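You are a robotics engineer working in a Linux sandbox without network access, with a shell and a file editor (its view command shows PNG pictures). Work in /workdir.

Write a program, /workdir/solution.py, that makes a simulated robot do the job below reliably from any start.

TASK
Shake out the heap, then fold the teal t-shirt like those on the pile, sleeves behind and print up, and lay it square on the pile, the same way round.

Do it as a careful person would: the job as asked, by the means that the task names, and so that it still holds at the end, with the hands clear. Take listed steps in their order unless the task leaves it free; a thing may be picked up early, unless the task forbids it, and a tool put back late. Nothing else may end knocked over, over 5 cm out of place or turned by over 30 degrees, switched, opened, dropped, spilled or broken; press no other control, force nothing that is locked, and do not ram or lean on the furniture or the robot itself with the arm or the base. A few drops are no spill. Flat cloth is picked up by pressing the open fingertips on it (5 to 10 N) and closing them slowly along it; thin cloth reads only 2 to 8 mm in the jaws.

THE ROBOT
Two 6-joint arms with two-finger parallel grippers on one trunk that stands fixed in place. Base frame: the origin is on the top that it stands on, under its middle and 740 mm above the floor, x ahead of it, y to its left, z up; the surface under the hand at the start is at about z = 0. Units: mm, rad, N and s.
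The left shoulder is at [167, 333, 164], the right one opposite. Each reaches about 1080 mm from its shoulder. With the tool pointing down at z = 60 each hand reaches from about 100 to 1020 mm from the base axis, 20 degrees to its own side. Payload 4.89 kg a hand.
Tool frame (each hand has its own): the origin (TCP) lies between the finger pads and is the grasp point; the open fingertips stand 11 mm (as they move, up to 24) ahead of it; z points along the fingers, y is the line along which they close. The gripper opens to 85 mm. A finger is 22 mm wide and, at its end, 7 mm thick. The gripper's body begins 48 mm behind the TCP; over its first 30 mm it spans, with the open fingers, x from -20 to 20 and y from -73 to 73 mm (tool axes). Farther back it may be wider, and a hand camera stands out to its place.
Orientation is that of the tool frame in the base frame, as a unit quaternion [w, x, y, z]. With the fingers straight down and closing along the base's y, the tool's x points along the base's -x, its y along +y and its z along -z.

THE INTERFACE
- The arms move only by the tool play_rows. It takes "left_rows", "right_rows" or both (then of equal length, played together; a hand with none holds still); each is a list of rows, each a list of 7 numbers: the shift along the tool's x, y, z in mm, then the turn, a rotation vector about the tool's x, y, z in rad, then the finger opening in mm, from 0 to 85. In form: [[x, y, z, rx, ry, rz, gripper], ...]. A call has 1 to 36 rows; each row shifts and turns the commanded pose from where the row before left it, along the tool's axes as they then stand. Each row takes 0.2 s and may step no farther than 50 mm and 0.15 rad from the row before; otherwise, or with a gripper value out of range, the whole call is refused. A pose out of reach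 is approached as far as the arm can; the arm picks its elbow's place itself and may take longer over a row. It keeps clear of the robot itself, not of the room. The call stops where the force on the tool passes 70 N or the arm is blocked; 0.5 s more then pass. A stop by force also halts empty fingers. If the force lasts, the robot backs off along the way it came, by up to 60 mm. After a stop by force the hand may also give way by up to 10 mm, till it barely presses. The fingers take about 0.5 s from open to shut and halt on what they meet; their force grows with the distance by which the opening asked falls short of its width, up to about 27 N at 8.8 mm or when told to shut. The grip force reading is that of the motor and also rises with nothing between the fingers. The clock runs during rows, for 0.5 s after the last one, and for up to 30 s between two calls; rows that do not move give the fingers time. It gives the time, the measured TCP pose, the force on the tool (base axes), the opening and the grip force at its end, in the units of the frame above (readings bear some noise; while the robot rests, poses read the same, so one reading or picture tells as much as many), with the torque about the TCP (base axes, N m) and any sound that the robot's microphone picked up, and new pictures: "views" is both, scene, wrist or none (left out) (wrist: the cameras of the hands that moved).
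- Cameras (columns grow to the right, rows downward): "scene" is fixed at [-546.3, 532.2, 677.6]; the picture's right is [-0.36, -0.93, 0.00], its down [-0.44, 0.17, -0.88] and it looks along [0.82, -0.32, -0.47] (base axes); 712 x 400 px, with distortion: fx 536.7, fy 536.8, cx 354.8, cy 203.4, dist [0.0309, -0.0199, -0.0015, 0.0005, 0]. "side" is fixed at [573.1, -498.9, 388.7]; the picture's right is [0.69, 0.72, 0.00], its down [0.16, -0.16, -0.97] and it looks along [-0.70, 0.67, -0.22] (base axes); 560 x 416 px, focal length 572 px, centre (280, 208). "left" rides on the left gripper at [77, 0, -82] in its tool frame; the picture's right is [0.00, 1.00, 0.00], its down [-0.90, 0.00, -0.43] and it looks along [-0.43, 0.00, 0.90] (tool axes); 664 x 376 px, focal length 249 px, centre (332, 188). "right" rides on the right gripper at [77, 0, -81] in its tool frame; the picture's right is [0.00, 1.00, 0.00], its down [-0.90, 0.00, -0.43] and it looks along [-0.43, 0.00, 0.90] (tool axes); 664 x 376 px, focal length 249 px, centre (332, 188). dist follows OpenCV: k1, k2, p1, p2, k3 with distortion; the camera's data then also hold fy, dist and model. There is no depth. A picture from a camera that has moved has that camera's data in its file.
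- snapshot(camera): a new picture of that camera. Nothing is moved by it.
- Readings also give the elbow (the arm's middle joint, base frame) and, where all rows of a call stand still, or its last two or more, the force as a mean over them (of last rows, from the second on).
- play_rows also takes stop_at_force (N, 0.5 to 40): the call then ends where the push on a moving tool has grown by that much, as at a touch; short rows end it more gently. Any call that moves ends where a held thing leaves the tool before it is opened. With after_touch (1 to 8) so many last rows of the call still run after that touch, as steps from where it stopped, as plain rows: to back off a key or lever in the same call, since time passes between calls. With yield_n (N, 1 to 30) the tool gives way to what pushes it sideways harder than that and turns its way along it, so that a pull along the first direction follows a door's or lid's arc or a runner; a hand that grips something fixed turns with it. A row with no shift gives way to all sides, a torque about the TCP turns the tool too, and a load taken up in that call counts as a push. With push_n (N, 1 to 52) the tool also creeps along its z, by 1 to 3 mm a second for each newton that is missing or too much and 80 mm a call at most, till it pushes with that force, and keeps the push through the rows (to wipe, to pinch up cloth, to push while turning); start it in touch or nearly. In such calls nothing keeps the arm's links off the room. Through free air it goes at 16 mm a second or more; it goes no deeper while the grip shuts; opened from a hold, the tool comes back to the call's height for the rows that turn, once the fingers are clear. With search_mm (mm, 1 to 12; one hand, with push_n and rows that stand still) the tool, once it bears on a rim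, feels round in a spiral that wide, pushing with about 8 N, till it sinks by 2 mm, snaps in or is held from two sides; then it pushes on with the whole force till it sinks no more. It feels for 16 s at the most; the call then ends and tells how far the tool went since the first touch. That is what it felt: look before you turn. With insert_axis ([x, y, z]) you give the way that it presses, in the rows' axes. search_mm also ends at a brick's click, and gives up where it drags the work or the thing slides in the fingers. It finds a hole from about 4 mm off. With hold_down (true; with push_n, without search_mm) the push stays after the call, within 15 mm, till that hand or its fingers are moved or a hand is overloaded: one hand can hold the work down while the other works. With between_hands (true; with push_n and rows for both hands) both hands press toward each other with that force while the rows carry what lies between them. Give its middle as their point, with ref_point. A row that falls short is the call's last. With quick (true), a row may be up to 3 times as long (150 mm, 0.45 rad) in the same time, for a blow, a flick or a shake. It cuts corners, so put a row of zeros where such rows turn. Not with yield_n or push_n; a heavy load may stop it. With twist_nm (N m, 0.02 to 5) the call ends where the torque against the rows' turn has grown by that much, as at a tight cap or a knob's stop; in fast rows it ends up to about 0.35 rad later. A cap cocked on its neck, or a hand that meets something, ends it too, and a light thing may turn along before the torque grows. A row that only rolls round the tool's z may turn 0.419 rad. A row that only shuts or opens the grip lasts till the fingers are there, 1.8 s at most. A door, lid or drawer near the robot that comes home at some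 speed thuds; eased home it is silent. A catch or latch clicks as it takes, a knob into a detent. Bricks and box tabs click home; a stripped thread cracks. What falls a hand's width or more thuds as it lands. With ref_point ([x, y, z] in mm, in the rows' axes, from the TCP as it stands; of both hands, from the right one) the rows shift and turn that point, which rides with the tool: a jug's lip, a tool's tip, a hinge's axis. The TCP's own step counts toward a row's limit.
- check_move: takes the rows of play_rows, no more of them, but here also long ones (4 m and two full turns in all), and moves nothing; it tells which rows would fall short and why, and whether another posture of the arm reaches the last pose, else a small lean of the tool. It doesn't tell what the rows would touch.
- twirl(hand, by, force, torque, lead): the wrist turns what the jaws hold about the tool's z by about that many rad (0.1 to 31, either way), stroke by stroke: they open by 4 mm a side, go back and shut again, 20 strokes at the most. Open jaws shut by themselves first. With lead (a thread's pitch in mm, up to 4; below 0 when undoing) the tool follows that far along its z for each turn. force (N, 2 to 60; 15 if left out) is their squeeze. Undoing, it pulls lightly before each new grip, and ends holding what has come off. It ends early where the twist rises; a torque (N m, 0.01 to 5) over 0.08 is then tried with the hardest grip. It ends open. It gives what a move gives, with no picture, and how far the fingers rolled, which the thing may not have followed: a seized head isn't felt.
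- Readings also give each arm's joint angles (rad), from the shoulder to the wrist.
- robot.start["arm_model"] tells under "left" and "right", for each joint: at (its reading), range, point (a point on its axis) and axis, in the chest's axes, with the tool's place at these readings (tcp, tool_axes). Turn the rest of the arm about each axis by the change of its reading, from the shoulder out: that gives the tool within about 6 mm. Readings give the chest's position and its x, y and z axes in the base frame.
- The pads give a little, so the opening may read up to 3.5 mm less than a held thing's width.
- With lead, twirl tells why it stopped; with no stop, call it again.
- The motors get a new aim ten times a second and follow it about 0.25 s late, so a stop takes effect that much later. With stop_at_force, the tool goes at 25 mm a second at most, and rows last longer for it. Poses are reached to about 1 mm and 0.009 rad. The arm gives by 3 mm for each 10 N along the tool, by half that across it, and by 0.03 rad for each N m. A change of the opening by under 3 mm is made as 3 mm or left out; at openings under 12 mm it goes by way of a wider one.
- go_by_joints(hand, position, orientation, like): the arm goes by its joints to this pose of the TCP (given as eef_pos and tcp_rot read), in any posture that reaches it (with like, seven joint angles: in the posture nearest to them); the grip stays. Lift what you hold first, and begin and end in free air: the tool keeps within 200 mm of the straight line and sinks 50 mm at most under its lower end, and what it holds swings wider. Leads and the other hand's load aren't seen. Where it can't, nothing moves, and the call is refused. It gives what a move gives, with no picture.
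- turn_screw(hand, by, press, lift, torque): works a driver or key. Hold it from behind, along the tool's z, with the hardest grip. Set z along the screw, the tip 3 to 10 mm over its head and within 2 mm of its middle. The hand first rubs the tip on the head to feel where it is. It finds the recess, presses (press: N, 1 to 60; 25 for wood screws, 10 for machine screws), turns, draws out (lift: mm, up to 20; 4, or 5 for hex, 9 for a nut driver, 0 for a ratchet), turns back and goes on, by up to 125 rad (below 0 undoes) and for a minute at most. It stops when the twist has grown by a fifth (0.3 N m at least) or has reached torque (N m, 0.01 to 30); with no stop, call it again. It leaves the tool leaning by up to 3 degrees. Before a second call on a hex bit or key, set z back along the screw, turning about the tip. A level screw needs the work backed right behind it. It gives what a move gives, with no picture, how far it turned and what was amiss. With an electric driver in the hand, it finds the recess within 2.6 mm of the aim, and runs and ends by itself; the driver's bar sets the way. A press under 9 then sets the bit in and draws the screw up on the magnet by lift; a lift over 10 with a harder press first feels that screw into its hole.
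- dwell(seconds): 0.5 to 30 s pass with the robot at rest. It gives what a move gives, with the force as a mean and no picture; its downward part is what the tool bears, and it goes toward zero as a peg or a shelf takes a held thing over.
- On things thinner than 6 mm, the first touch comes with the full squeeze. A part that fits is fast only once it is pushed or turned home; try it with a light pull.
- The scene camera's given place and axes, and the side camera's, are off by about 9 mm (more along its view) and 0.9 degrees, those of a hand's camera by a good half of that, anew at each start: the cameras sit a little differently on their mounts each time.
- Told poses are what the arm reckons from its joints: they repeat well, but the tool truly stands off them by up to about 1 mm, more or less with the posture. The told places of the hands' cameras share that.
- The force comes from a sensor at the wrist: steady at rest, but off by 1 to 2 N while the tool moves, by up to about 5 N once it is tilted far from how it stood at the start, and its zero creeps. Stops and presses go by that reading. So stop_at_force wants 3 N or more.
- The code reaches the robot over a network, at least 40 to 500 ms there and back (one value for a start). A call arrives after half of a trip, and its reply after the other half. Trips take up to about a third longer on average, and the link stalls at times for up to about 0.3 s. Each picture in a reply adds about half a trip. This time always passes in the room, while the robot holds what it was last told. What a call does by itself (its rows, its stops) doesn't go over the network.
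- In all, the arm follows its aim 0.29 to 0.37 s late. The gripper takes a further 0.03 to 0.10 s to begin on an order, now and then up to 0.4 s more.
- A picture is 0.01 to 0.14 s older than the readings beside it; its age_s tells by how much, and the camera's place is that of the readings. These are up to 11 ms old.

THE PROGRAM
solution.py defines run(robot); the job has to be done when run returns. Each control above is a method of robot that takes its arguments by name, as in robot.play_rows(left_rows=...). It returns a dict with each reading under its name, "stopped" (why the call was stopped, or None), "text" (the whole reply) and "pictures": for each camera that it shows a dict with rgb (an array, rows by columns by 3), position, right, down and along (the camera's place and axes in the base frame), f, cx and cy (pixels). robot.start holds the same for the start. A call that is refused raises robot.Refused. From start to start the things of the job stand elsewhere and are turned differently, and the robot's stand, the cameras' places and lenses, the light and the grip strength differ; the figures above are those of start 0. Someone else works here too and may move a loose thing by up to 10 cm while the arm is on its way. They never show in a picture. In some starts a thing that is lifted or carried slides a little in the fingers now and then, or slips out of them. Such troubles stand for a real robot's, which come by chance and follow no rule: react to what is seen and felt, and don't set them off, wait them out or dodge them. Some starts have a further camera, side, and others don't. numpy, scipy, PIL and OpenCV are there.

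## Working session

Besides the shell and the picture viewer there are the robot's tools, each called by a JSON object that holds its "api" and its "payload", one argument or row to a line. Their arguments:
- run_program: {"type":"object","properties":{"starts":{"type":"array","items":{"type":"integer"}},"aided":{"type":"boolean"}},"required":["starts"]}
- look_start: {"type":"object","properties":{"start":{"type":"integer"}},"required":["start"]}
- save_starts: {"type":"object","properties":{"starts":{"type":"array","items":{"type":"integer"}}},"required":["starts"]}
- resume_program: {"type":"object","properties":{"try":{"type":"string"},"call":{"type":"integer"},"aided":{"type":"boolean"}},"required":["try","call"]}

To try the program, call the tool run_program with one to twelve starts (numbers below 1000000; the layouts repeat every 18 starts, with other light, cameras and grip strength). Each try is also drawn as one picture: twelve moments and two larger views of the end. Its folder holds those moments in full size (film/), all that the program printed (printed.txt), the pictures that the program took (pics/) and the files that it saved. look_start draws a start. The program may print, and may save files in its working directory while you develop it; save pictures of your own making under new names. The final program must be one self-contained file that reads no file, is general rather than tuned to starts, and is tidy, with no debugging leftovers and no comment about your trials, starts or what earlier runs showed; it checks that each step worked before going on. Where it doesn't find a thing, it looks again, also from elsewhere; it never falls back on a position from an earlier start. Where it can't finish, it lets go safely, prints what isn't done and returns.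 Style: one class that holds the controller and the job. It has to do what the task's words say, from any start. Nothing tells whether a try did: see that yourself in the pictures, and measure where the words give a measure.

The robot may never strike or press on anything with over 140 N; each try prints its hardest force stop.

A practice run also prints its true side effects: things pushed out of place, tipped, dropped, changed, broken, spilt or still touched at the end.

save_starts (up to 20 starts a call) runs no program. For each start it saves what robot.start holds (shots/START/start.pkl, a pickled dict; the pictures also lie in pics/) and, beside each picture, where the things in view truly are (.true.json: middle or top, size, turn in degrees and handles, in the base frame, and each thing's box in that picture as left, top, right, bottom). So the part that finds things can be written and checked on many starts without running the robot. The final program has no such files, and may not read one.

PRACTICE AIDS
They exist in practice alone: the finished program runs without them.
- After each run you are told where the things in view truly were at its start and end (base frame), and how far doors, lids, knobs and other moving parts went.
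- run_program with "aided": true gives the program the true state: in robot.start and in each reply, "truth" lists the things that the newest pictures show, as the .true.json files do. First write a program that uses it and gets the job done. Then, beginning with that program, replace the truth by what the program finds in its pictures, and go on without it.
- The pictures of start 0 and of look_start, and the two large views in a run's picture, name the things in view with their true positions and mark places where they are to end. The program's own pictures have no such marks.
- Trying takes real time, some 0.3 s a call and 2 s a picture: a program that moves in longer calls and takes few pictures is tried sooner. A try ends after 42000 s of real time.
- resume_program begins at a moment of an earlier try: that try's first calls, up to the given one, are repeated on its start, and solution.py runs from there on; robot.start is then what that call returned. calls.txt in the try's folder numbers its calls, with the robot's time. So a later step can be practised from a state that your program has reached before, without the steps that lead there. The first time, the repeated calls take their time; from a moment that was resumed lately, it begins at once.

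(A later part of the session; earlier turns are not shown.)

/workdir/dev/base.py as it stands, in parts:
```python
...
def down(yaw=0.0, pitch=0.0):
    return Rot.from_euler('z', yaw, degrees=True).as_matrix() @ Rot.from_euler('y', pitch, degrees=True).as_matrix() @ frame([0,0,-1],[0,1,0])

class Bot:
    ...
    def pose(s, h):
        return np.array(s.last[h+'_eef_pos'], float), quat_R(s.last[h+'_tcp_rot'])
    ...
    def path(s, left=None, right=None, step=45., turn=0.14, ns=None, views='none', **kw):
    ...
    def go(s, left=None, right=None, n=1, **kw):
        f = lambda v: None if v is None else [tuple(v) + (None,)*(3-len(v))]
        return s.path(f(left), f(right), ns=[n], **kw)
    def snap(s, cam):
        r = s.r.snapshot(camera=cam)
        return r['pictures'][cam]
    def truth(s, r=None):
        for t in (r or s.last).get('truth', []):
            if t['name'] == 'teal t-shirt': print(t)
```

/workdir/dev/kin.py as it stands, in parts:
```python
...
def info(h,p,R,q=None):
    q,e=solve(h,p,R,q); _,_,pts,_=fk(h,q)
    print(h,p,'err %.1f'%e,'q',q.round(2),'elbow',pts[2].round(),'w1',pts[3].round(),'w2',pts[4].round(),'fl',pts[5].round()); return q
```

View /workdir/pics/m.png

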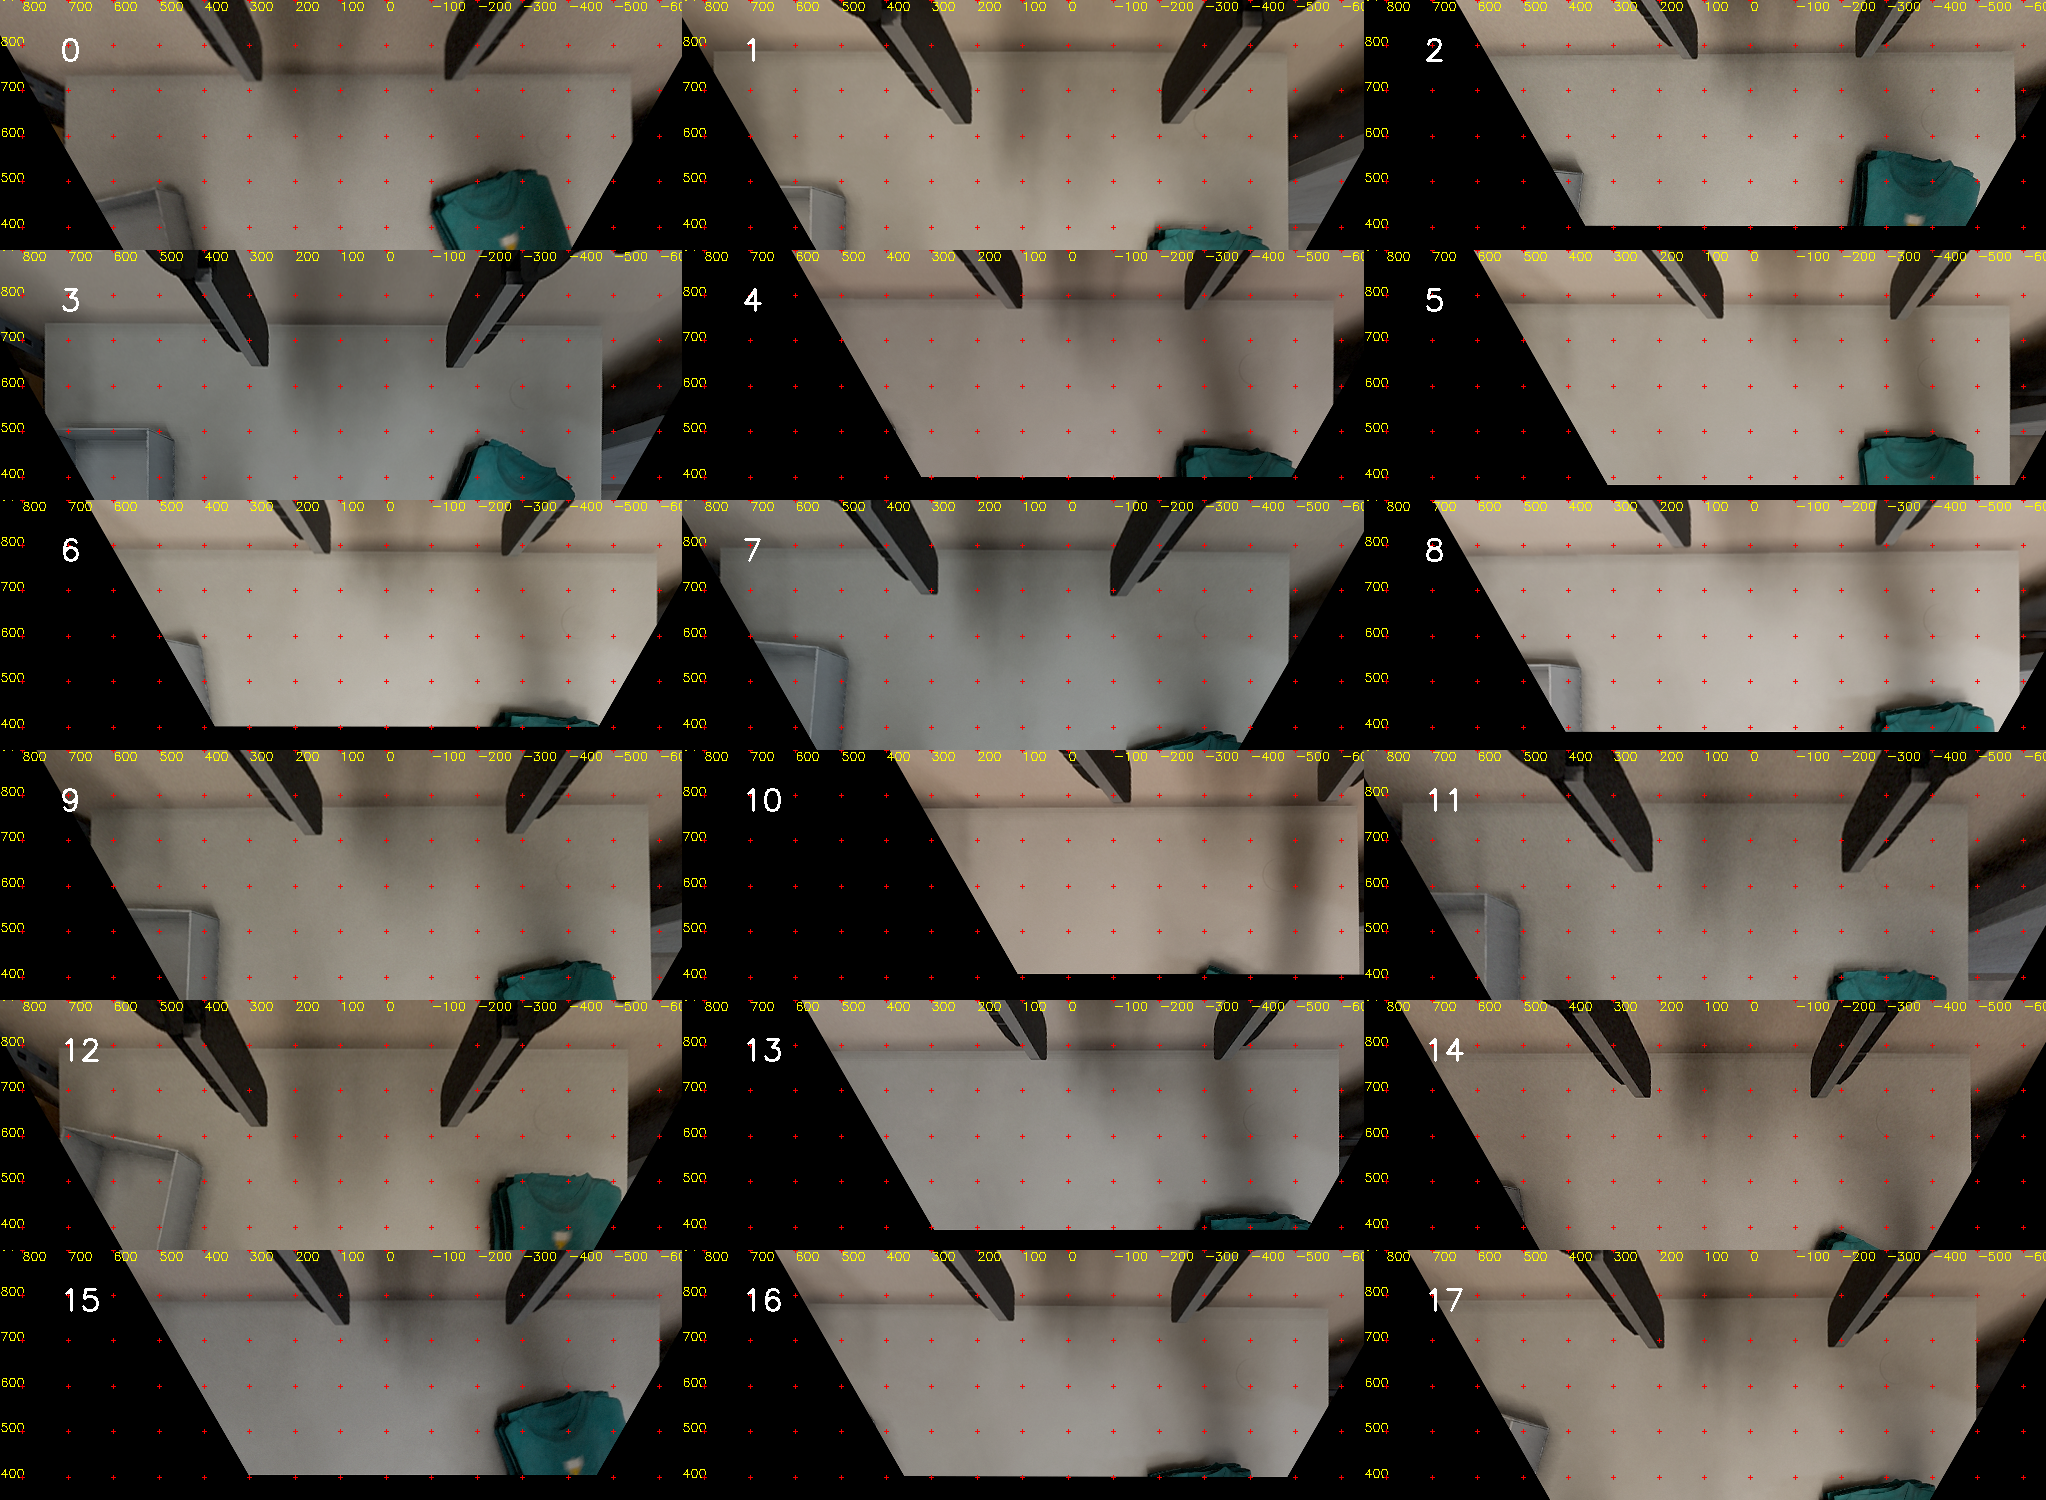

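```bash
cd /workdir; cat >> dev/base.py <<'E'

import os, time
START = int(os.getcwd().split('start')[-1].split('_')[0]) if 'start' in os.getcwd() else -1
RES=2.0; X0=-120; Y0=-660; NX=460; NY=730
GX,GY=np.meshgrid(X0+RES*np.arange(NX),Y0+RES*np.arange(NY),indexing='ij')
def project(c,P):
    d=np.asarray(P,float)-c['position']
    z=d@c['along']; x=d@c['right']/z; y=d@c['down']/z
    uv=np.stack([c['cx']+c['f']*x-.5, c['cy']+c['f']*y-.5],-1); uv[z<1]=-99
    return uv
def teal(rgb):
    f=cv2.GaussianBlur(rgb.astype('f4'),(0,0),0.7)+2
    mx,mn=f.max(2),f.min(2)
    grey=(mx>70)&(mx-mn<0.3*mx)
    w=np.median(f[grey],0) if grey.sum()>500 else np.ones(3); f=f/(w/w.mean())
    r,g,b=f[...,0],f[...,1],f[...,2]
    t=((g-r)/(g+r+6)>0.11)&(b<1.1*g+2)
    warm=((r-b)/(r+b+6)>0.3)&(r>80)
    return t,warm
def top(c,z=0,extra=False):
    uv=project(c,np.stack([GX,GY,np.full_like(GX,z)],-1)).astype('f4')
    t,w=teal(c['rgb'])
    m=cv2.remap((t|w).astype('f4'),uv[...,0],uv[...,1],cv2.INTER_LINEAR)>.5
    return m
def blobs(m,minarea=3000):
    m=cv2.morphologyEx(m.astype('u1'),cv2.MORPH_OPEN,np.ones((2,2),'u1'))
    m=cv2.morphologyEx(m,cv2.MORPH_CLOSE,np.ones((3,3),'u1'))
    cs,_=cv2.findContours(m,cv2.RETR_EXTERNAL,cv2.CHAIN_APPROX_NONE); out=[]
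    for c in cs:
        if cv2.contourArea(c)*RES*RES>minarea:
            k=np.zeros_like(m); cv2.drawContours(k,[c],0,1,-1); out.append(k>0)
    return sorted(out,key=lambda k:-k.sum())
def pts(m): return np.stack([GX[m],GY[m]],1)
def unit(v): v=np.array(v,float); return v/np.linalg.norm(v)
def tipz(w): return 24-57.15*(1-np.sqrt(1-(max(w/2-5,0)/57.15)**2))
BASE={'left':np.array([60,420.]),'right':np.array([60,-420.])}
def yaw_for(close_dir,pref=0):
    a=np.degrees(np.arctan2(close_dir[1],close_dir[0]))-90
    return (a-pref+90)%180-90+pref
def tilt(R,towards,deg):
    t=unit([towards[0],towards[1],0])
    return Rot.from_rotvec(np.cross([0,0,-1],t)*np.radians(deg)).as_matrix()@R
def pinch(b,spec,w=50,press=1.0,hover=70,lift=60,views='wrist'):
    A={}
    for h,(xy,R) in spec.items():
        A[h]=[([*xy,hover],R,w)]
    b.path(**A,step=120,turn=.35,quick=True)
    A={}
    for h,(xy,R) in spec.items():
        A[h]=[([*xy,32],R,w),([*xy,tipz(w)-press],R,w),([*xy,tipz(w)-press-.2],R,w),([*xy,tipz(w*.7)-press],R,w*.7),([*xy,tipz(w*.35)-press],R,w*.35),([*xy,24-press],R,0),([*xy,24-press+.4],R,0)]
    b.path(**A,ns=[1,1,1,1,1,1,1],views=views)
def shake(b,hands,amp=110,n=2,dirn=(0,0,-1)):
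    A={}
    for h in hands:
        p,R=b.pose(h); d=np.array(dirn,float)*amp
        A[h]=[(p+d,R,None),(p,R,None)]*n
    b.path(**A,step=149,quick=True)
def tail(m,u):
    P=pts(m); s=P@u; tip=P[s>s.max()-5].mean(0)
    near=P[np.linalg.norm(P-tip,axis=1)<50]
    d=unit(tip-near.mean(0))
    return tip,d
def shirt_truth(r):
    return [t for t in r.get('truth',[]) if t['name']=='teal t-shirt']
E
cat > dev/e3.py <<'E'
def run(robot):
    b = Bot(robot); T=time.time()
    Q=dict(step=120,turn=.35,quick=True)
    b.go(left=([380, 280, 520], down(0, 25)), right=([380, -150, 520], down(0, 25)), views='wrist',**Q)
    P=b.last['pictures']
    m=top(P['left'],5)&top(P['right'],5)&(GY<450)&(GY>-450)
    B=blobs(m); heap=max(B,key=lambda k:GY[k].mean())
    tip,d=tail(heap,unit([1,[0,0.6,-0.6][START%3]])); print('tip',tip,d)
    H,O='right','left'
    xy=tip-22*d
    pinch(b,{H:(xy,down(yaw_for([-d[1],d[0]],30)))},w=60); b.truth()
    for rnd in range(2):
        s=1 if H=='right' else -1
        p,R=b.pose(H); yaw=np.degrees(np.arctan2(-R[0,1],R[1,1]))
        hi=np.array([450,100+s*120,720.]); Rh=tilt(down(45*s),hi[:2]-BASE[H],55)
        away=([430,100+s*400,330],tilt(down(-40*s),[0,-s],0),85)
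        if rnd==0:
            b.path(**{H:[([p[0]+40,p[1],250],R,0),(hi,Rh,0)],O:[away,away]},step=90,turn=.3,quick=True)
        else:
            po,Ro=b.pose(O)
            b.path(**{H:[([p[0],p[1],250],R,0)],O:[(po+[0,0,-50],Ro,0)]},step=90,turn=.3,quick=True)
            b.path(**{H:[(None,None,0)],O:[(None,None,70)]})
            b.path(**{H:[([450,100,450],down(30*s),0),(hi,Rh,0)],O:[([430,100+s*400,350],down(0),85),away]},step=90,turn=.3,quick=True)
        shake(b,[H]); b.snap('scene'); b.truth(b.last); print(shirt_truth(robot.snapshot(camera='side')))
        b.path(**{H:[([470,100-s*230,270],down(45*s),0),([470,100-s*310,270],down(45*s),0)],O:[([470,100+s*380,400],down(0,10),85),([470,100+s*200,400],down(0,25),85)]},step=60,turn=.2,quick=True,views='both'); b.truth()
        m=top(b.last['pictures'][O],3)&(GY<600)&(GY>-450)&(GX>150)
        B=blobs(m); k=max(B,key=lambda k:(k&(np.abs(GY-100)<100)).sum())
        tip,d=tail(k,np.array([0,s*1.])); print('tail',tip,d,time.time()-T)
        pinch(b,{O:(tip-22*d,down(yaw_for([-d[1],d[0]],-70*s)))},w=60); b.truth()
        H,O=O,H
    print(time.time()-T)
E
cat dev/base.py dev/e3.py > solution.py; python3 - <<'E'
import sys; sys.path.insert(0,'dev')
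from kin import *; from base import *
for H,s in (('right',1),('left',-1)):
    hi=np.array([450,100+s*120,720.]); Rh=tilt(down(45*s),hi[:2]-BASE[H],55)
    info(H,hi,Rh); info(H,[470,100-s*310,270],down(45*s)); info(H,[430,100-s*400,330],down(40*s)); info(H,[470,100-s*380,400],down(0,10))
E
```

```text
right [450. 220. 720.] err 0.0 q [0.78 0.36 0.63 1.93 1.37 0.1 ] elbow [ 161. -311.  562.] w1 [394. -81. 778.] w2 [305.  10. 778.] fl [389. 121. 801.]
right [470, -210, 270] err 0.0 q [ 0.18 -0.1   1.87  1.76  1.57 -0.61] elbow [  15. -421.  587.] w1 [ 394. -353.  512.] w2 [ 372. -228.  512.] fl [ 470. -210.  412.]
right [430, -300, 330] err 0.0 q [-0.04 -0.3   1.87  1.56  1.57 -0.74] elbow [ -66. -408.  570.] w1 [ 325. -423.  572.] w2 [ 330. -296.  572.] fl [ 430. -300.  472.]
right [470, -280, 400] err 0.0 q [ 0.01 -0.07  1.47  1.22  1.57  0.01] elbow [  29. -413.  588.] w1 [ 415. -408.  656.] w2 [ 414. -281.  656.] fl [ 495. -280.  540.]
left [450. -20. 720.] err 0.0 q [ 0.49 -0.09  1.15  1.99  1.29 -0.15] elbow [ 25. 431. 588.] w1 [326. 269. 779.] w2 [266. 157. 779.] fl [373.  67. 801.]
left [470, 410, 270] err 0.0 q [-0.31 -0.23  1.97  1.74  1.57 -1.09] elbow [-32. 383. 577.] w1 [336. 501. 512.] w2 [375. 380. 512.] fl [470. 410. 412.]
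left [430, 500, 330] err 0.3 q [-0.58 -0.33  1.89  1.56  1.57 -1.27] elbow [-52. 339. 566.] w1 [277. 552. 572.] w2 [346. 446. 572.] fl [430. 500. 472.]
left [470, 480, 400] err 0.0 q [-0.43 -0.12  1.51  1.24  1.64 -0.42] elbow [ 18. 393. 586.] w1 [369. 554. 654.] w2 [422. 439. 654.] fl [495. 480. 540.]
```

{"api": "run_program", "payload": {
  "starts": [0,1,2,4,6,8],
  "aided": true
}}

```text
start 0: the program ran to its end; ended at 39 s after 19 calls; force stops 0; side effects: club tee is still touched; picture: runs/005_start0/film.png
truly, at the start (base frame, mm): teal t-shirt middle [126.0, 90.0, 35.0], its own corners (two of the hem, then the upper outer ends) [[207.0, 85.0, 2.0], [131.0, 67.0, 1.0], [109.0, 188.0, 1.0], [187.0, 17.0, 3.0]], the middle of its top edge [35.0, 143.0, 2.0], 17% lying open; boxed spool middle [440.0, 900.0, 315.0], turned 0.0 degrees; boxed spool middle [355.0, 907.0, 315.0], turned 0.0 degrees; boxed spool middle [270.0, 904.0, 315.0], turned 0.0 degrees; boxed spool middle [610.0, 903.0, 315.0], turned 0.0 degrees; washing tub middle [311.0, 527.0, 30.0], turned 12.0 degrees; boxed spool middle [100.0, 896.0, 315.0], turned 0.0 degrees; folded teal t-shirt middle [381.0, -218.0, 52.0], turned -70.0 degrees; folded teal t-shirt middle [392.0, -216.0, 31.0], turned -69.0 degrees
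truly, at the end (base frame, mm): teal t-shirt middle [499.0, 270.0, 75.0], its own corners (two of the hem, then the upper outer ends) [[478.0, 77.0, 1.0], [401.0, 222.0, 11.0], [459.0, 423.0, 250.0], [539.0, 134.0, 1.0]], the middle of its top edge [493.0, 369.0, 31.0], 24% lying open; washing tub middle [311.0, 527.0, 30.0], turned 12.0 degrees; folded teal t-shirt middle [384.0, -211.0, 10.0], turned -72.0 degrees; folded teal t-shirt middle [392.0, -216.0, 31.0], turned -69.0 degrees; folded teal t-shirt middle [381.0, -218.0, 52.0], turned -70.0 degrees
irt', 'centre': [433.0, -161.0, 125.0], 'corners': [[434.0, -284.0, 125.0], [480.0, -266.0, 192.0], [503.0, -47.0, 3.0], [344.0, -78.0, 42.0]], 'top_z': 277.0, 'own_corners': [[450.0, -264.0, 110.0], [487.0, -47.0, 2.0], [405.0, -23.0, 7.0], [467.0, -227.0, 226.0]], 'lies_open': 0.17, 'neck': [413.0, -171.0, 64.0]}
t=24.6 None l:[404.4, -41.5, 247.4] F[0.4, -0.1, -0.7] g5.5 r:[471.3, -211.4, 220.8] F[0.1, -0.3, 0.2] g6.8
t=26.1 None l:[404.4, -41.4, 247.5] F[0.4, 0.0, -0.8] g5.5 r:[471.3, -211.4, 220.8] F[0.0, -0.5, 0.7] g70.0
t=28.6 None l:[450.3, -17.6, 719.8] F[-1.8, -1.2, -2.6] g5.5 r:[430.4, -299.5, 330.0] F[-0.5, -0.3, -0.1] g85.2
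t=30.2 None l:[450.5, -18.0, 719.6] F[-1.9, -0.8, -2.3] g5.5 r:[430.3, -299.2, 329.8] F[-0.2, -0.4, 0.3] g85.2
{'name': 'teal t-shirt', 'centre': [478.0, -28.0, 489.0], 'corners': [[422.0, -79.0, 411.0], [559.0, -47.0, 283.0], [492.0, 72.0, 476.0], [398.0, 0.0, 395.0]], 'top_z': 738.0, 'own_corners': [[483.0, -52.0, 234.0], [432.0, -76.0, 410.0], [454.0, -22.0, 693.0], [543.0, -27.0, 279.0]], 'lies_open': 0.09, 'neck': [494.0, 58.0, 530.0]}
[{'name': 'teal t-shirt', 'centre': [480.0, -59.0, 488.0], 'corners': [[441.0, -128.0, 302.0], [556.0, -115.0, 287.0], [471.0, 46.0, 560.0], [404.0, -37.0, 390.0]], 'top_z': 738.0, 'own_corners': [[487.0, -125.0, 240.0], [430.0, -113.0, 415.0], [454.0, -22.0, 693.0], [542.0, -94.0, 281.0]], 'lies_open': 0.1, 'neck': [481.0, 36.0, 518.0]}]
t=34.1 None l:[471.3, 409.5, 269.2] F[0.2, 0.0, -0.5] g5.5 r:[470.0, -100.7, 400.2] F[-0.4, 0.1, -0.4] g85.2
{'name': 'teal t-shirt', 'centre': [499.0, 270.0, 75.0], 'corners': [[574.0, 123.0, 7.0], [558.0, 324.0, 103.0], [449.0, 431.0, 253.0], [443.0, 97.0, 4.0]], 'top_z': 268.0, 'own_corners': [[481.0, 80.0, 8.0], [401.0, 222.0, 11.0], [459.0, 423.0, 250.0], [539.0, 134.0, 1.0]], 'lies_open': 0.25, 'neck': [493.0, 368.0, 30.0]}
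tail [477.          84.44444444] [ 0.16997905 -0.98544768] 371.4048728942871
t=36.3 None l:[471.5, 409.4, 269.3] F[0.3, -0.1, -0.5] g5.5 r:[472.0, 108.2, 71.8] F[-0.2, -0.2, 0.5] g60.5
t=39.3 None l:[471.6, 409.2, 269.4] F[0.5, -0.2, -0.6] g5.5 r:[473.6, 107.0, 26.0] F[-0.7, 0.7, 7.2] g4.8
{'name': 'teal t-shirt', 'centre': [499.0, 270.0, 75.0], 'corners': [[478.0, 77.0, 1.0], [574.0, 123.0, 7.0], [456.0, 433.0, 249.0], [450.0, 431.0, 254.0]], 'top_z': 268.0, 'own_corners': [[478.0, 77.0, 1.0], [401.0, 222.0, 11.0], [459.0, 423.0, 250.0], [539.0, 134.0, 1.0]], 'lies_open': 0.24, 'neck': [493.0, 369.0, 31.0]}
415.99047446250916

start 1: the program ran to its end; ended at 35 s after 19 calls; force stops 1, the hardest at 140 N; side effects: club pile was pushed out of place; club pile is still touched; picture: runs/005_start1/film.png
truly, at the start (base frame, mm): teal t-shirt middle [194.0, 160.0, 35.0], its own corners (two of the hem, then the upper outer ends) [[113.0, 165.0, 2.0], [189.0, 183.0, 1.0], [211.0, 62.0, 1.0], [133.0, 233.0, 3.0]], the middle of its top edge [285.0, 107.0, 2.0], 17% lying open; washing tub middle [329.0, 591.0, 30.0], turned -1.0 degrees; folded teal t-shirt middle [270.0, -270.0, 52.0], turned -92.0 degrees; folded teal t-shirt middle [279.0, -273.0, 31.0], turned -91.0 degrees
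truly, at the end (base frame, mm): teal t-shirt middle [466.0, -235.0, 33.0], its own corners (two of the hem, then the upper outer ends) [[401.0, -178.0, 2.0], [479.0, -240.0, 1.0], [434.0, -232.0, 17.0], [444.0, -179.0, 6.0]], the middle of its top edge [551.0, -158.0, 10.0], 18% lying open; folded teal t-shirt middle [255.0, -300.0, 71.0], turned -95.0 degrees; folded teal t-shirt middle [268.0, -285.0, 28.0], turned -94.0 degrees; folded teal t-shirt middle [266.0, -243.0, 10.0], turned -92.0 degrees; washing tub middle [329.0, 591.0, 30.0], turned -1.0 degrees
, -252.0, 111.0]], 'top_z': 285.0, 'own_corners': [[401.0, -186.0, 2.0], [479.0, -239.0, 2.0], [436.0, -225.0, 47.0], [421.0, -214.0, 175.0]], 'lies_open': 0.09, 'neck': [508.0, -206.0, 142.0]}
t=20.4 stopped in row 3 (left hand): the arm was blocked (arm near the other arm); the commanded pose is now the measured one l:[302.2, -188.4, 108.0] F[-0.4, 0.4, 0.0] g0.0 r:[470.5, -208.2, 257.0] F[0.5, 0.1, -0.8] g9.2
t=22.6 None l:[302.2, -188.1, 106.6] F[0.1, -0.3, -0.2] g0.0 r:[470.6, -208.3, 256.9] F[0.3, 0.2, -0.1] g70.0
t=25.6 None l:[449.8, -21.4, 719.8] F[-0.3, -0.7, -0.9] g0.0 r:[430.2, -300.5, 329.8] F[0.5, -0.1, 0.2] g83.2
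t=27.3 None l:[450.2, -21.8, 719.9] F[0.1, -0.5, -0.9] g0.0 r:[430.2, -300.3, 329.9] F[0.6, -0.5, 0.0] g83.2
{'name': 'teal t-shirt', 'centre': [466.0, -235.0, 34.0], 'corners': [[512.0, -325.0, 26.0], [565.0, -167.0, 9.0], [424.0, -137.0, 10.0], [368.0, -276.0, 74.0]], 'top_z': 91.0, 'own_corners': [[401.0, -178.0, 2.0], [479.0, -240.0, 1.0], [434.0, -232.0, 17.0], [444.0, -179.0, 6.0]], 'lies_open': 0.18, 'neck': [551.0, -158.0, 10.0]}
[{'name': 'teal t-shirt', 'centre': [466.0, -235.0, 34.0], 'corners': [[512.0, -325.0, 26.0], [565.0, -167.0, 9.0], [424.0, -137.0, 10.0], [368.0, -276.0, 74.0]], 'top_z': 91.0, 'own_corners': [[401.0, -178.0, 2.0], [479.0, -240.0, 1.0], [434.0, -232.0, 17.0], [444.0, -179.0, 6.0]], 'lies_open': 0.18, 'neck': [551.0, -158.0, 10.0]}]
t=31.6 None l:[468.5, 410.5, 269.9] F[0.3, -0.4, 0.1] g0.0 r:[470.8, -100.8, 400.5] F[0.2, 0.9, -0.5] g83.2
{'name': 'teal t-shirt', 'centre': [466.0, -235.0, 34.0], 'corners': [[512.0, -325.0, 26.0], [565.0, -167.0, 9.0], [424.0, -137.0, 10.0], [368.0, -276.0, 74.0]], 'top_z': 91.0, 'own_corners': [[401.0, -178.0, 2.0], [479.0, -240.0, 1.0], [434.0, -232.0, 17.0], [444.0, -179.0, 6.0]], 'lies_open': 0.18, 'neck': [551.0, -158.0, 10.0]}
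tail [ 297.20454545 -427.43181818] [ 0.03188653 -0.9994915 ] 316.98238348960876
t=33.6 None l:[468.4, 410.5, 269.9] F[0.4, -0.5, -0.1] g0.0 r:[296.0, -406.5, 74.0] F[0.8, -0.6, 5.8] g60.4
t=34.5 None l:[468.4, 410.6, 269.9] F[0.2, -0.5, 0.1] g0.0 r:[297.5, -406.6, 46.4] F[2.8, -1.0, 8.6] g62.8
{'name': 'teal t-shirt', 'centre': [466.0, -235.0, 33.0], 'corners': [[512.0, -325.0, 26.0], [565.0, -167.0, 9.0], [423.0, -137.0, 10.0], [378.0, -285.0, 67.0]], 'top_z': 91.0, 'own_corners': [[401.0, -178.0, 2.0], [479.0, -240.0, 1.0], [434.0, -232.0, 17.0], [444.0, -179.0, 6.0]], 'lies_open': 0.18, 'neck': [551.0, -158.0, 10.0]}
329.5895354747772

start 2: the program ran to its end; ended at 40 s after 19 calls; force stops 0; side effects: club tee is still touched; picture: runs/005_start2/film.png
truly, at the start (base frame, mm): teal t-shirt middle [194.0, 60.0, 35.0], its own corners (two of the hem, then the upper outer ends) [[113.0, 65.0, 2.0], [189.0, 83.0, 1.0], [211.0, -38.0, 1.0], [133.0, 133.0, 3.0]], the middle of its top edge [285.0, 7.0, 2.0], 17% lying open; boxed spool middle [660.0, 852.0, 315.0], turned 0.0 degrees; boxed spool middle [490.0, 850.0, 315.0], turned 0.0 degrees; boxed spool middle [405.0, 857.0, 315.0], turned 0.0 degrees; folded teal t-shirt middle [429.0, -318.0, 52.0], turned -101.0 degrees; folded teal t-shirt middle [438.0, -329.0, 31.0], turned -99.0 degrees; washing tub middle [394.0, 498.0, 30.0], turned -7.0 degrees; boxed spool middle [320.0, 853.0, 315.0], turned 0.0 degrees; folded teal t-shirt middle [433.0, -323.0, 10.0], turned -102.0 degrees
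truly, at the end (base frame, mm): teal t-shirt middle [481.0, 264.0, 62.0], its own corners (two of the hem, then the upper outer ends) [[460.0, 420.0, 262.0], [419.0, 355.0, 32.0], [528.0, 179.0, 1.0], [539.0, 249.0, 9.0]], the middle of its top edge [468.0, 136.0, 7.0], 23% lying open; washing tub middle [394.0, 498.0, 30.0], turned -7.0 degrees; folded teal t-shirt middle [433.0, -323.0, 10.0], turned -102.0 degrees; folded teal t-shirt middle [429.0, -318.0, 52.0], turned -101.0 degrees; folded teal t-shirt middle [438.0, -329.0, 31.0], turned -99.0 degrees; boxed spool middle [490.0, 850.0, 315.0], turned 0.0 degrees
t-shirt', 'centre': [445.0, -209.0, 136.0], 'corners': [[467.0, -280.0, 198.0], [548.0, -153.0, 2.0], [424.0, -68.0, 23.0], [377.0, -216.0, 105.0]], 'top_z': 283.0, 'own_corners': [[421.0, -74.0, 16.0], [542.0, -146.0, 7.0], [504.0, -198.0, 180.0], [425.0, -170.0, 53.0]], 'lies_open': 0.13, 'neck': [483.0, -197.0, 242.0]}
t=21.6 None l:[425.0, -89.7, 247.8] F[0.3, 0.2, -0.5] g4.0 r:[472.7, -210.2, 220.1] F[-0.3, 0.2, 0.8] g6.8
t=23.0 None l:[425.1, -89.9, 248.2] F[0.2, -0.2, -1.3] g4.0 r:[472.8, -210.3, 220.1] F[-0.2, 0.3, 1.2] g70.9
t=25.4 None l:[450.3, -19.6, 720.4] F[1.4, 0.4, -0.1] g3.6 r:[430.4, -300.0, 330.5] F[0.1, -0.2, 1.2] g85.3
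t=27.0 None l:[450.4, -19.9, 720.2] F[1.8, -0.1, -0.6] g3.6 r:[430.4, -299.7, 330.5] F[-0.1, -0.1, 1.0] g85.3
{'name': 'teal t-shirt', 'centre': [489.0, -10.0, 469.0], 'corners': [[468.0, -70.0, 529.0], [571.0, -5.0, 427.0], [543.0, 84.0, 271.0], [409.0, 52.0, 474.0]], 'top_z': 744.0, 'own_corners': [[447.0, -20.0, 703.0], [441.0, -31.0, 497.0], [544.0, 67.0, 248.0], [571.0, 19.0, 429.0]], 'lies_open': 0.1, 'neck': [488.0, 18.0, 288.0]}
[{'name': 'teal t-shirt', 'centre': [474.0, -37.0, 466.0], 'corners': [[442.0, -106.0, 256.0], [549.0, -48.0, 418.0], [506.0, 43.0, 257.0], [398.0, 29.0, 469.0]], 'top_z': 744.0, 'own_corners': [[448.0, -20.0, 703.0], [431.0, -52.0, 499.0], [510.0, 25.0, 235.0], [551.0, -25.0, 416.0]], 'lies_open': 0.09, 'neck': [462.0, -28.0, 283.0]}]
t=30.7 None l:[471.0, 410.7, 270.7] F[0.2, -0.3, -0.6] g3.6 r:[469.9, -100.2, 399.9] F[-0.3, 0.6, -1.3] g85.3
{'name': 'teal t-shirt', 'centre': [481.0, 265.0, 62.0], 'corners': [[418.0, 74.0, 1.0], [553.0, 160.0, 35.0], [499.0, 406.0, 247.0], [458.0, 428.0, 268.0]], 'top_z': 281.0, 'own_corners': [[460.0, 420.0, 262.0], [419.0, 355.0, 32.0], [528.0, 181.0, 1.0], [539.0, 249.0, 9.0]], 'lies_open': 0.25, 'neck': [476.0, 139.0, 9.0]}
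tail [436.31578947  78.36842105] [-0.14633512 -0.98923507] 337.34504675865173
t=32.6 None l:[470.8, 410.7, 270.4] F[-0.3, -0.5, -0.7] g3.6 r:[438.6, 102.0, 72.0] F[-0.3, 0.5, 1.3] g60.1
t=39.6 None l:[470.9, 410.5, 270.4] F[0.0, -0.3, -0.6] g3.6 r:[441.0, 101.2, 26.4] F[1.2, 0.4, 8.4] g7.9
{'name': 'teal t-shirt', 'centre': [481.0, 264.0, 62.0], 'corners': [[430.0, 69.0, 17.0], [553.0, 158.0, 32.0], [499.0, 406.0, 247.0], [458.0, 427.0, 268.0]], 'top_z': 281.0, 'own_corners': [[460.0, 420.0, 262.0], [419.0, 355.0, 32.0], [528.0, 179.0, 1.0], [539.0, 249.0, 9.0]], 'lies_open': 0.23, 'neck': [468.0, 136.0, 7.0]}
414.65443992614746

start 4: the program ran to its end; ended at 42 s after 19 calls; force stops 0; side effects: club tee is still touched; picture: runs/005_start4/film.png
truly, at the start (base frame, mm): teal t-shirt middle [176.0, 40.0, 35.0], its own corners (two of the hem, then the upper outer ends) [[257.0, 35.0, 2.0], [181.0, 17.0, 1.0], [159.0, 138.0, 1.0], [237.0, -33.0, 3.0]], the middle of its top edge [85.0, 93.0, 2.0], 17% lying open; folded teal t-shirt middle [344.0, -334.0, 52.0], turned -94.0 degrees; washing tub middle [364.0, 486.0, 30.0], turned -1.0 degrees; folded teal t-shirt middle [353.0, -339.0, 31.0], turned -93.0 degrees; folded teal t-shirt middle [347.0, -335.0, 10.0], turned -96.0 degrees
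truly, at the end (base frame, mm): teal t-shirt middle [500.0, 312.0, 94.0], its own corners (two of the hem, then the upper outer ends) [[530.0, 367.0, 2.0], [492.0, 394.0, 244.0], [467.0, 412.0, 250.0], [545.0, 121.0, 3.0]], the middle of its top edge [457.0, 337.0, 14.0], 19% lying open; washing tub middle [364.0, 486.0, 30.0], turned -1.0 degrees
, 'centre': [439.0, -208.0, 129.0], 'corners': [[476.0, -323.0, 129.0], [510.0, -193.0, 194.0], [437.0, -94.0, 6.0], [368.0, -155.0, 4.0]], 'top_z': 282.0, 'own_corners': [[490.0, -204.0, 209.0], [443.0, -147.0, 17.0], [436.0, -105.0, 7.0], [483.0, -216.0, 118.0]], 'lies_open': 0.11, 'neck': [444.0, -229.0, 45.0]}
t=26.4 None l:[434.0, -110.8, 245.8] F[0.1, 0.1, -0.7] g6.0 r:[470.6, -207.6, 217.4] F[0.2, -0.4, -0.7] g7.6
t=27.9 None l:[434.1, -111.0, 246.1] F[0.1, 0.1, -0.5] g6.0 r:[470.6, -207.6, 217.6] F[0.0, -0.5, 0.1] g70.0
t=30.3 None l:[447.9, -20.2, 721.0] F[1.7, -0.2, -1.8] g4.8 r:[429.4, -300.3, 329.6] F[-0.2, -0.2, 0.1] g85.2
t=31.9 None l:[448.7, -19.9, 720.2] F[1.3, -0.5, -3.2] g4.8 r:[429.4, -300.1, 329.7] F[0.4, 0.1, -0.2] g85.2
{'name': 'teal t-shirt', 'centre': [485.0, -47.0, 540.0], 'corners': [[561.0, -68.0, 264.0], [511.0, 35.0, 463.0], [436.0, 19.0, 432.0], [426.0, -93.0, 626.0]], 'top_z': 743.0, 'own_corners': [[506.0, 34.0, 453.0], [476.0, -40.0, 723.0], [456.0, -29.0, 705.0], [550.0, -62.0, 264.0]], 'lies_open': 0.09, 'neck': [455.0, 13.0, 486.0]}
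[{'name': 'teal t-shirt', 'centre': [484.0, -60.0, 541.0], 'corners': [[550.0, -112.0, 265.0], [526.0, 9.0, 459.0], [475.0, 27.0, 535.0], [416.0, -90.0, 605.0]], 'top_z': 743.0, 'own_corners': [[521.0, 9.0, 449.0], [476.0, -40.0, 723.0], [456.0, -29.0, 705.0], [540.0, -104.0, 265.0]], 'lies_open': 0.1, 'neck': [460.0, 2.0, 484.0]}]
t=35.7 None l:[471.0, 408.4, 269.1] F[0.1, -0.3, -0.1] g4.8 r:[470.4, -100.4, 400.2] F[0.6, 0.2, -1.4] g85.2
{'name': 'teal t-shirt', 'centre': [498.0, 311.0, 95.0], 'corners': [[477.0, 140.0, 11.0], [558.0, 115.0, 11.0], [521.0, 407.0, 148.0], [461.0, 418.0, 249.0]], 'top_z': 279.0, 'own_corners': [[530.0, 367.0, 2.0], [492.0, 394.0, 244.0], [467.0, 412.0, 251.0], [545.0, 121.0, 5.0]], 'lies_open': 0.21, 'neck': [460.0, 338.0, 13.0]}
tail [548.55555556 112.44444444] [ 0.33454351 -0.94238031] 413.06670236587524
t=38.0 None l:[470.8, 408.3, 268.8] F[0.1, -0.6, -0.3] g4.8 r:[538.2, 134.8, 70.9] F[-0.1, -0.5, -0.1] g60.8
t=41.4 None l:[470.8, 408.2, 268.8] F[0.6, -0.5, -0.5] g4.8 r:[541.5, 134.1, 25.9] F[0.6, -0.2, 5.2] g4.4
{'name': 'teal t-shirt', 'centre': [500.0, 312.0, 94.0], 'corners': [[546.0, 108.0, 19.0], [553.0, 110.0, 7.0], [521.0, 407.0, 148.0], [461.0, 418.0, 248.0]], 'top_z': 278.0, 'own_corners': [[530.0, 367.0, 2.0], [492.0, 394.0, 244.0], [467.0, 412.0, 250.0], [545.0, 121.0, 3.0]], 'lies_open': 0.19, 'neck': [457.0, 337.0, 14.0]}
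464.5819163322449

start 6: the program ran to its end; ended at 39 s after 19 calls; force stops 0; side effects: club tee is still touched; picture: runs/005_start6/film.png
truly, at the start (base frame, mm): teal t-shirt middle [176.0, 40.0, 35.0], its own corners (two of the hem, then the upper outer ends) [[257.0, 35.0, 2.0], [181.0, 17.0, 1.0], [159.0, 138.0, 1.0], [237.0, -33.0, 3.0]], the middle of its top edge [85.0, 93.0, 2.0], 17% lying open; washing tub middle [416.0, 493.0, 30.0], turned 9.0 degrees; boxed spool middle [490.0, 850.0, 315.0], turned 0.0 degrees; boxed spool middle [660.0, 852.0, 315.0], turned 0.0 degrees; folded teal t-shirt middle [315.0, -322.0, 52.0], turned -94.0 degrees
truly, at the end (base frame, mm): teal t-shirt middle [480.0, 333.0, 103.0], its own corners (two of the hem, then the upper outer ends) [[461.0, 282.0, 10.0], [471.0, 430.0, 198.0], [459.0, 422.0, 225.0], [507.0, 148.0, 11.0]], the middle of its top edge [493.0, 317.0, 23.0], 16% lying open; washing tub middle [416.0, 493.0, 30.0], turned 9.0 degrees; boxed spool middle [490.0, 850.0, 315.0], turned 0.0 degrees
hirt', 'centre': [444.0, -189.0, 120.0], 'corners': [[419.0, -295.0, 123.0], [471.0, -289.0, 167.0], [500.0, -66.0, 4.0], [433.0, -65.0, 6.0]], 'top_z': 280.0, 'own_corners': [[445.0, -275.0, 121.0], [499.0, -76.0, 2.0], [441.0, -74.0, 1.0], [466.0, -219.0, 211.0]], 'lies_open': 0.14, 'neck': [414.0, -221.0, 49.0]}
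t=23.0 None l:[450.7, -82.3, 244.7] F[0.2, 0.6, -0.9] g7.6 r:[473.7, -209.8, 219.4] F[-0.3, 1.0, 0.0] g7.6
t=24.4 None l:[450.6, -82.3, 245.2] F[0.4, 0.6, -1.0] g7.6 r:[473.7, -209.8, 219.3] F[0.0, 0.8, 0.1] g70.4
t=26.9 None l:[448.5, -19.9, 720.7] F[0.9, 1.0, -1.6] g7.2 r:[429.9, -299.5, 330.0] F[0.1, 0.9, 0.5] g85.2
t=28.5 None l:[449.0, -20.4, 720.1] F[1.3, 1.0, -1.5] g7.2 r:[429.9, -299.5, 330.3] F[0.4, 0.9, -0.2] g85.2
{'name': 'teal t-shirt', 'centre': [476.0, -47.0, 545.0], 'corners': [[505.0, -93.0, 665.0], [521.0, 18.0, 400.0], [448.0, 7.0, 439.0], [417.0, -71.0, 339.0]], 'top_z': 736.0, 'own_corners': [[489.0, -59.0, 437.0], [463.0, -12.0, 673.0], [462.0, -35.0, 683.0], [472.0, -73.0, 275.0]], 'lies_open': 0.07, 'neck': [497.0, -39.0, 479.0]}
[{'name': 'teal t-shirt', 'centre': [477.0, -44.0, 545.0], 'corners': [[504.0, -93.0, 664.0], [527.0, 21.0, 401.0], [485.0, 31.0, 418.0], [428.0, -79.0, 537.0]], 'top_z': 736.0, 'own_corners': [[490.0, -54.0, 438.0], [464.0, -11.0, 673.0], [462.0, -34.0, 683.0], [474.0, -66.0, 275.0]], 'lies_open': 0.07, 'neck': [498.0, -36.0, 479.0]}]
t=32.6 None l:[471.2, 409.9, 269.7] F[-0.2, -0.7, -0.6] g7.2 r:[469.9, -99.9, 399.9] F[-0.6, -0.3, 0.3] g85.2
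{'name': 'teal t-shirt', 'centre': [479.0, 334.0, 103.0], 'corners': [[421.0, 179.0, 10.0], [517.0, 161.0, 9.0], [482.0, 444.0, 202.0], [445.0, 423.0, 238.0]], 'top_z': 267.0, 'own_corners': [[461.0, 283.0, 10.0], [471.0, 430.0, 198.0], [460.0, 422.0, 225.0], [497.0, 159.0, 5.0]], 'lies_open': 0.17, 'neck': [493.0, 317.0, 23.0]}
tail [501.72972973 157.13513514] [ 0.27452131 -0.96158102] 375.66728138923645
t=35.1 None l:[471.0, 410.0, 269.5] F[-0.2, -0.5, -0.8] g7.2 r:[496.7, 179.7, 71.8] F[0.6, 0.9, 0.2] g60.8
t=38.9 None l:[471.1, 409.9, 269.6] F[0.2, -0.5, -0.6] g7.2 r:[496.6, 178.9, 26.5] F[0.7, 1.4, 7.4] g4.8
{'name': 'teal t-shirt', 'centre': [480.0, 333.0, 103.0], 'corners': [[507.0, 148.0, 11.0], [528.0, 396.0, 135.0], [445.0, 423.0, 238.0], [436.0, 182.0, 6.0]], 'top_z': 267.0, 'own_corners': [[461.0, 282.0, 10.0], [471.0, 430.0, 198.0], [459.0, 422.0, 225.0], [507.0, 148.0, 11.0]], 'lies_open': 0.16, 'neck': [493.0, 317.0, 23.0]}
436.1034405231476

start 8: the program ran to its end; ended at 56 s after 19 calls; force stops 0; side effects: club tee is still touched; picture: runs/005_start8/film.png
truly, at the start (base frame, mm): teal t-shirt middle [194.0, 60.0, 35.0], its own corners (two of the hem, then the upper outer ends) [[113.0, 65.0, 2.0], [189.0, 83.0, 1.0], [211.0, -38.0, 1.0], [133.0, 133.0, 3.0]], the middle of its top edge [285.0, 7.0, 2.0], 17% lying open; washing tub middle [391.0, 487.0, 30.0], turned 1.0 degrees; boxed spool middle [490.0, 850.0, 315.0], turned 0.0 degrees; boxed spool middle [405.0, 857.0, 315.0], turned 0.0 degrees; boxed spool middle [320.0, 853.0, 315.0], turned 0.0 degrees; boxed spool middle [660.0, 852.0, 315.0], turned 0.0 degrees
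truly, at the end (base frame, mm): teal t-shirt middle [506.0, 308.0, 87.0], its own corners (two of the hem, then the upper outer ends) [[479.0, 414.0, 234.0], [510.0, 326.0, 132.0], [531.0, 93.0, 11.0], [528.0, 372.0, 43.0]], the middle of its top edge [552.0, 276.0, 2.0], 17% lying open; washing tub middle [391.0, 487.0, 30.0], turned 1.0 degrees; boxed spool middle [490.0, 850.0, 315.0], turned 0.0 degrees
t-shirt', 'centre': [441.0, -191.0, 113.0], 'corners': [[404.0, -250.0, 164.0], [509.0, -241.0, 213.0], [430.0, -54.0, 11.0], [379.0, -64.0, 14.0]], 'top_z': 265.0, 'own_corners': [[433.0, -82.0, 1.0], [422.0, -163.0, 19.0], [502.0, -215.0, 191.0], [473.0, -168.0, 28.0]], 'lies_open': 0.13, 'neck': [480.0, -205.0, 241.0]}
t=32.8 None l:[426.5, -75.1, 246.3] F[-0.2, 0.0, -0.8] g4.0 r:[470.5, -209.8, 219.1] F[-0.3, 0.0, 0.1] g6.8
t=34.6 None l:[426.5, -75.0, 246.3] F[-0.4, 0.1, -0.7] g4.0 r:[470.5, -209.8, 219.0] F[-0.1, 0.0, 0.2] g70.0
t=37.5 None l:[448.6, -21.2, 720.5] F[1.8, 1.9, -5.1] g4.0 r:[430.5, -300.0, 330.3] F[0.2, 0.2, 0.8] g85.1
t=39.5 None l:[448.8, -21.3, 721.0] F[1.9, 1.7, -5.1] g4.0 r:[430.5, -299.9, 330.5] F[0.4, -0.3, 0.2] g85.1
{'name': 'teal t-shirt', 'centre': [490.0, -47.0, 527.0], 'corners': [[535.0, -117.0, 270.0], [550.0, 19.0, 380.0], [448.0, 14.0, 543.0], [444.0, -90.0, 700.0]], 'top_z': 738.0, 'own_corners': [[470.0, -33.0, 703.0], [489.0, -60.0, 604.0], [539.0, -112.0, 264.0], [496.0, 27.0, 537.0]], 'lies_open': 0.09, 'neck': [524.0, 14.0, 395.0]}
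[{'name': 'teal t-shirt', 'centre': [486.0, -46.0, 527.0], 'corners': [[514.0, -123.0, 267.0], [547.0, 15.0, 377.0], [448.0, 15.0, 544.0], [443.0, -90.0, 699.0]], 'top_z': 737.0, 'own_corners': [[470.0, -33.0, 702.0], [486.0, -59.0, 604.0], [527.0, -112.0, 262.0], [497.0, 27.0, 536.0]], 'lies_open': 0.09, 'neck': [521.0, 13.0, 394.0]}]
t=45.0 None l:[472.8, 409.6, 267.7] F[0.3, -0.5, -0.2] g3.6 r:[468.9, -99.7, 399.8] F[0.2, 0.1, 0.7] g85.1
{'name': 'teal t-shirt', 'centre': [507.0, 308.0, 87.0], 'corners': [[521.0, 96.0, 2.0], [555.0, 102.0, 10.0], [491.0, 432.0, 116.0], [432.0, 406.0, 216.0]], 'top_z': 266.0, 'own_corners': [[478.0, 414.0, 234.0], [511.0, 326.0, 132.0], [542.0, 99.0, 3.0], [528.0, 373.0, 43.0]], 'lies_open': 0.18, 'neck': [552.0, 276.0, 2.0]}
tail [530.55555556  94.44444444] [ 0.26362115 -0.9646263 ] 491.233211517334
t=48.0 None l:[472.9, 409.1, 268.1] F[-0.2, -0.4, -0.5] g3.6 r:[525.7, 116.6, 71.4] F[0.1, -0.4, 0.1] g60.5
t=55.3 None l:[472.9, 409.1, 268.2] F[-0.2, -0.5, -0.5] g3.6 r:[526.2, 116.6, 26.1] F[0.1, 0.5, 6.6] g4.9
{'name': 'teal t-shirt', 'centre': [506.0, 308.0, 87.0], 'corners': [[527.0, 88.0, 18.0], [537.0, 90.0, 13.0], [490.0, 433.0, 117.0], [432.0, 406.0, 216.0]], 'top_z': 266.0, 'own_corners': [[479.0, 414.0, 234.0], [510.0, 326.0, 132.0], [531.0, 93.0, 11.0], [528.0, 372.0, 43.0]], 'lies_open': 0.17, 'neck': [552.0, 276.0, 2.0]}
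620.2388360500336
```

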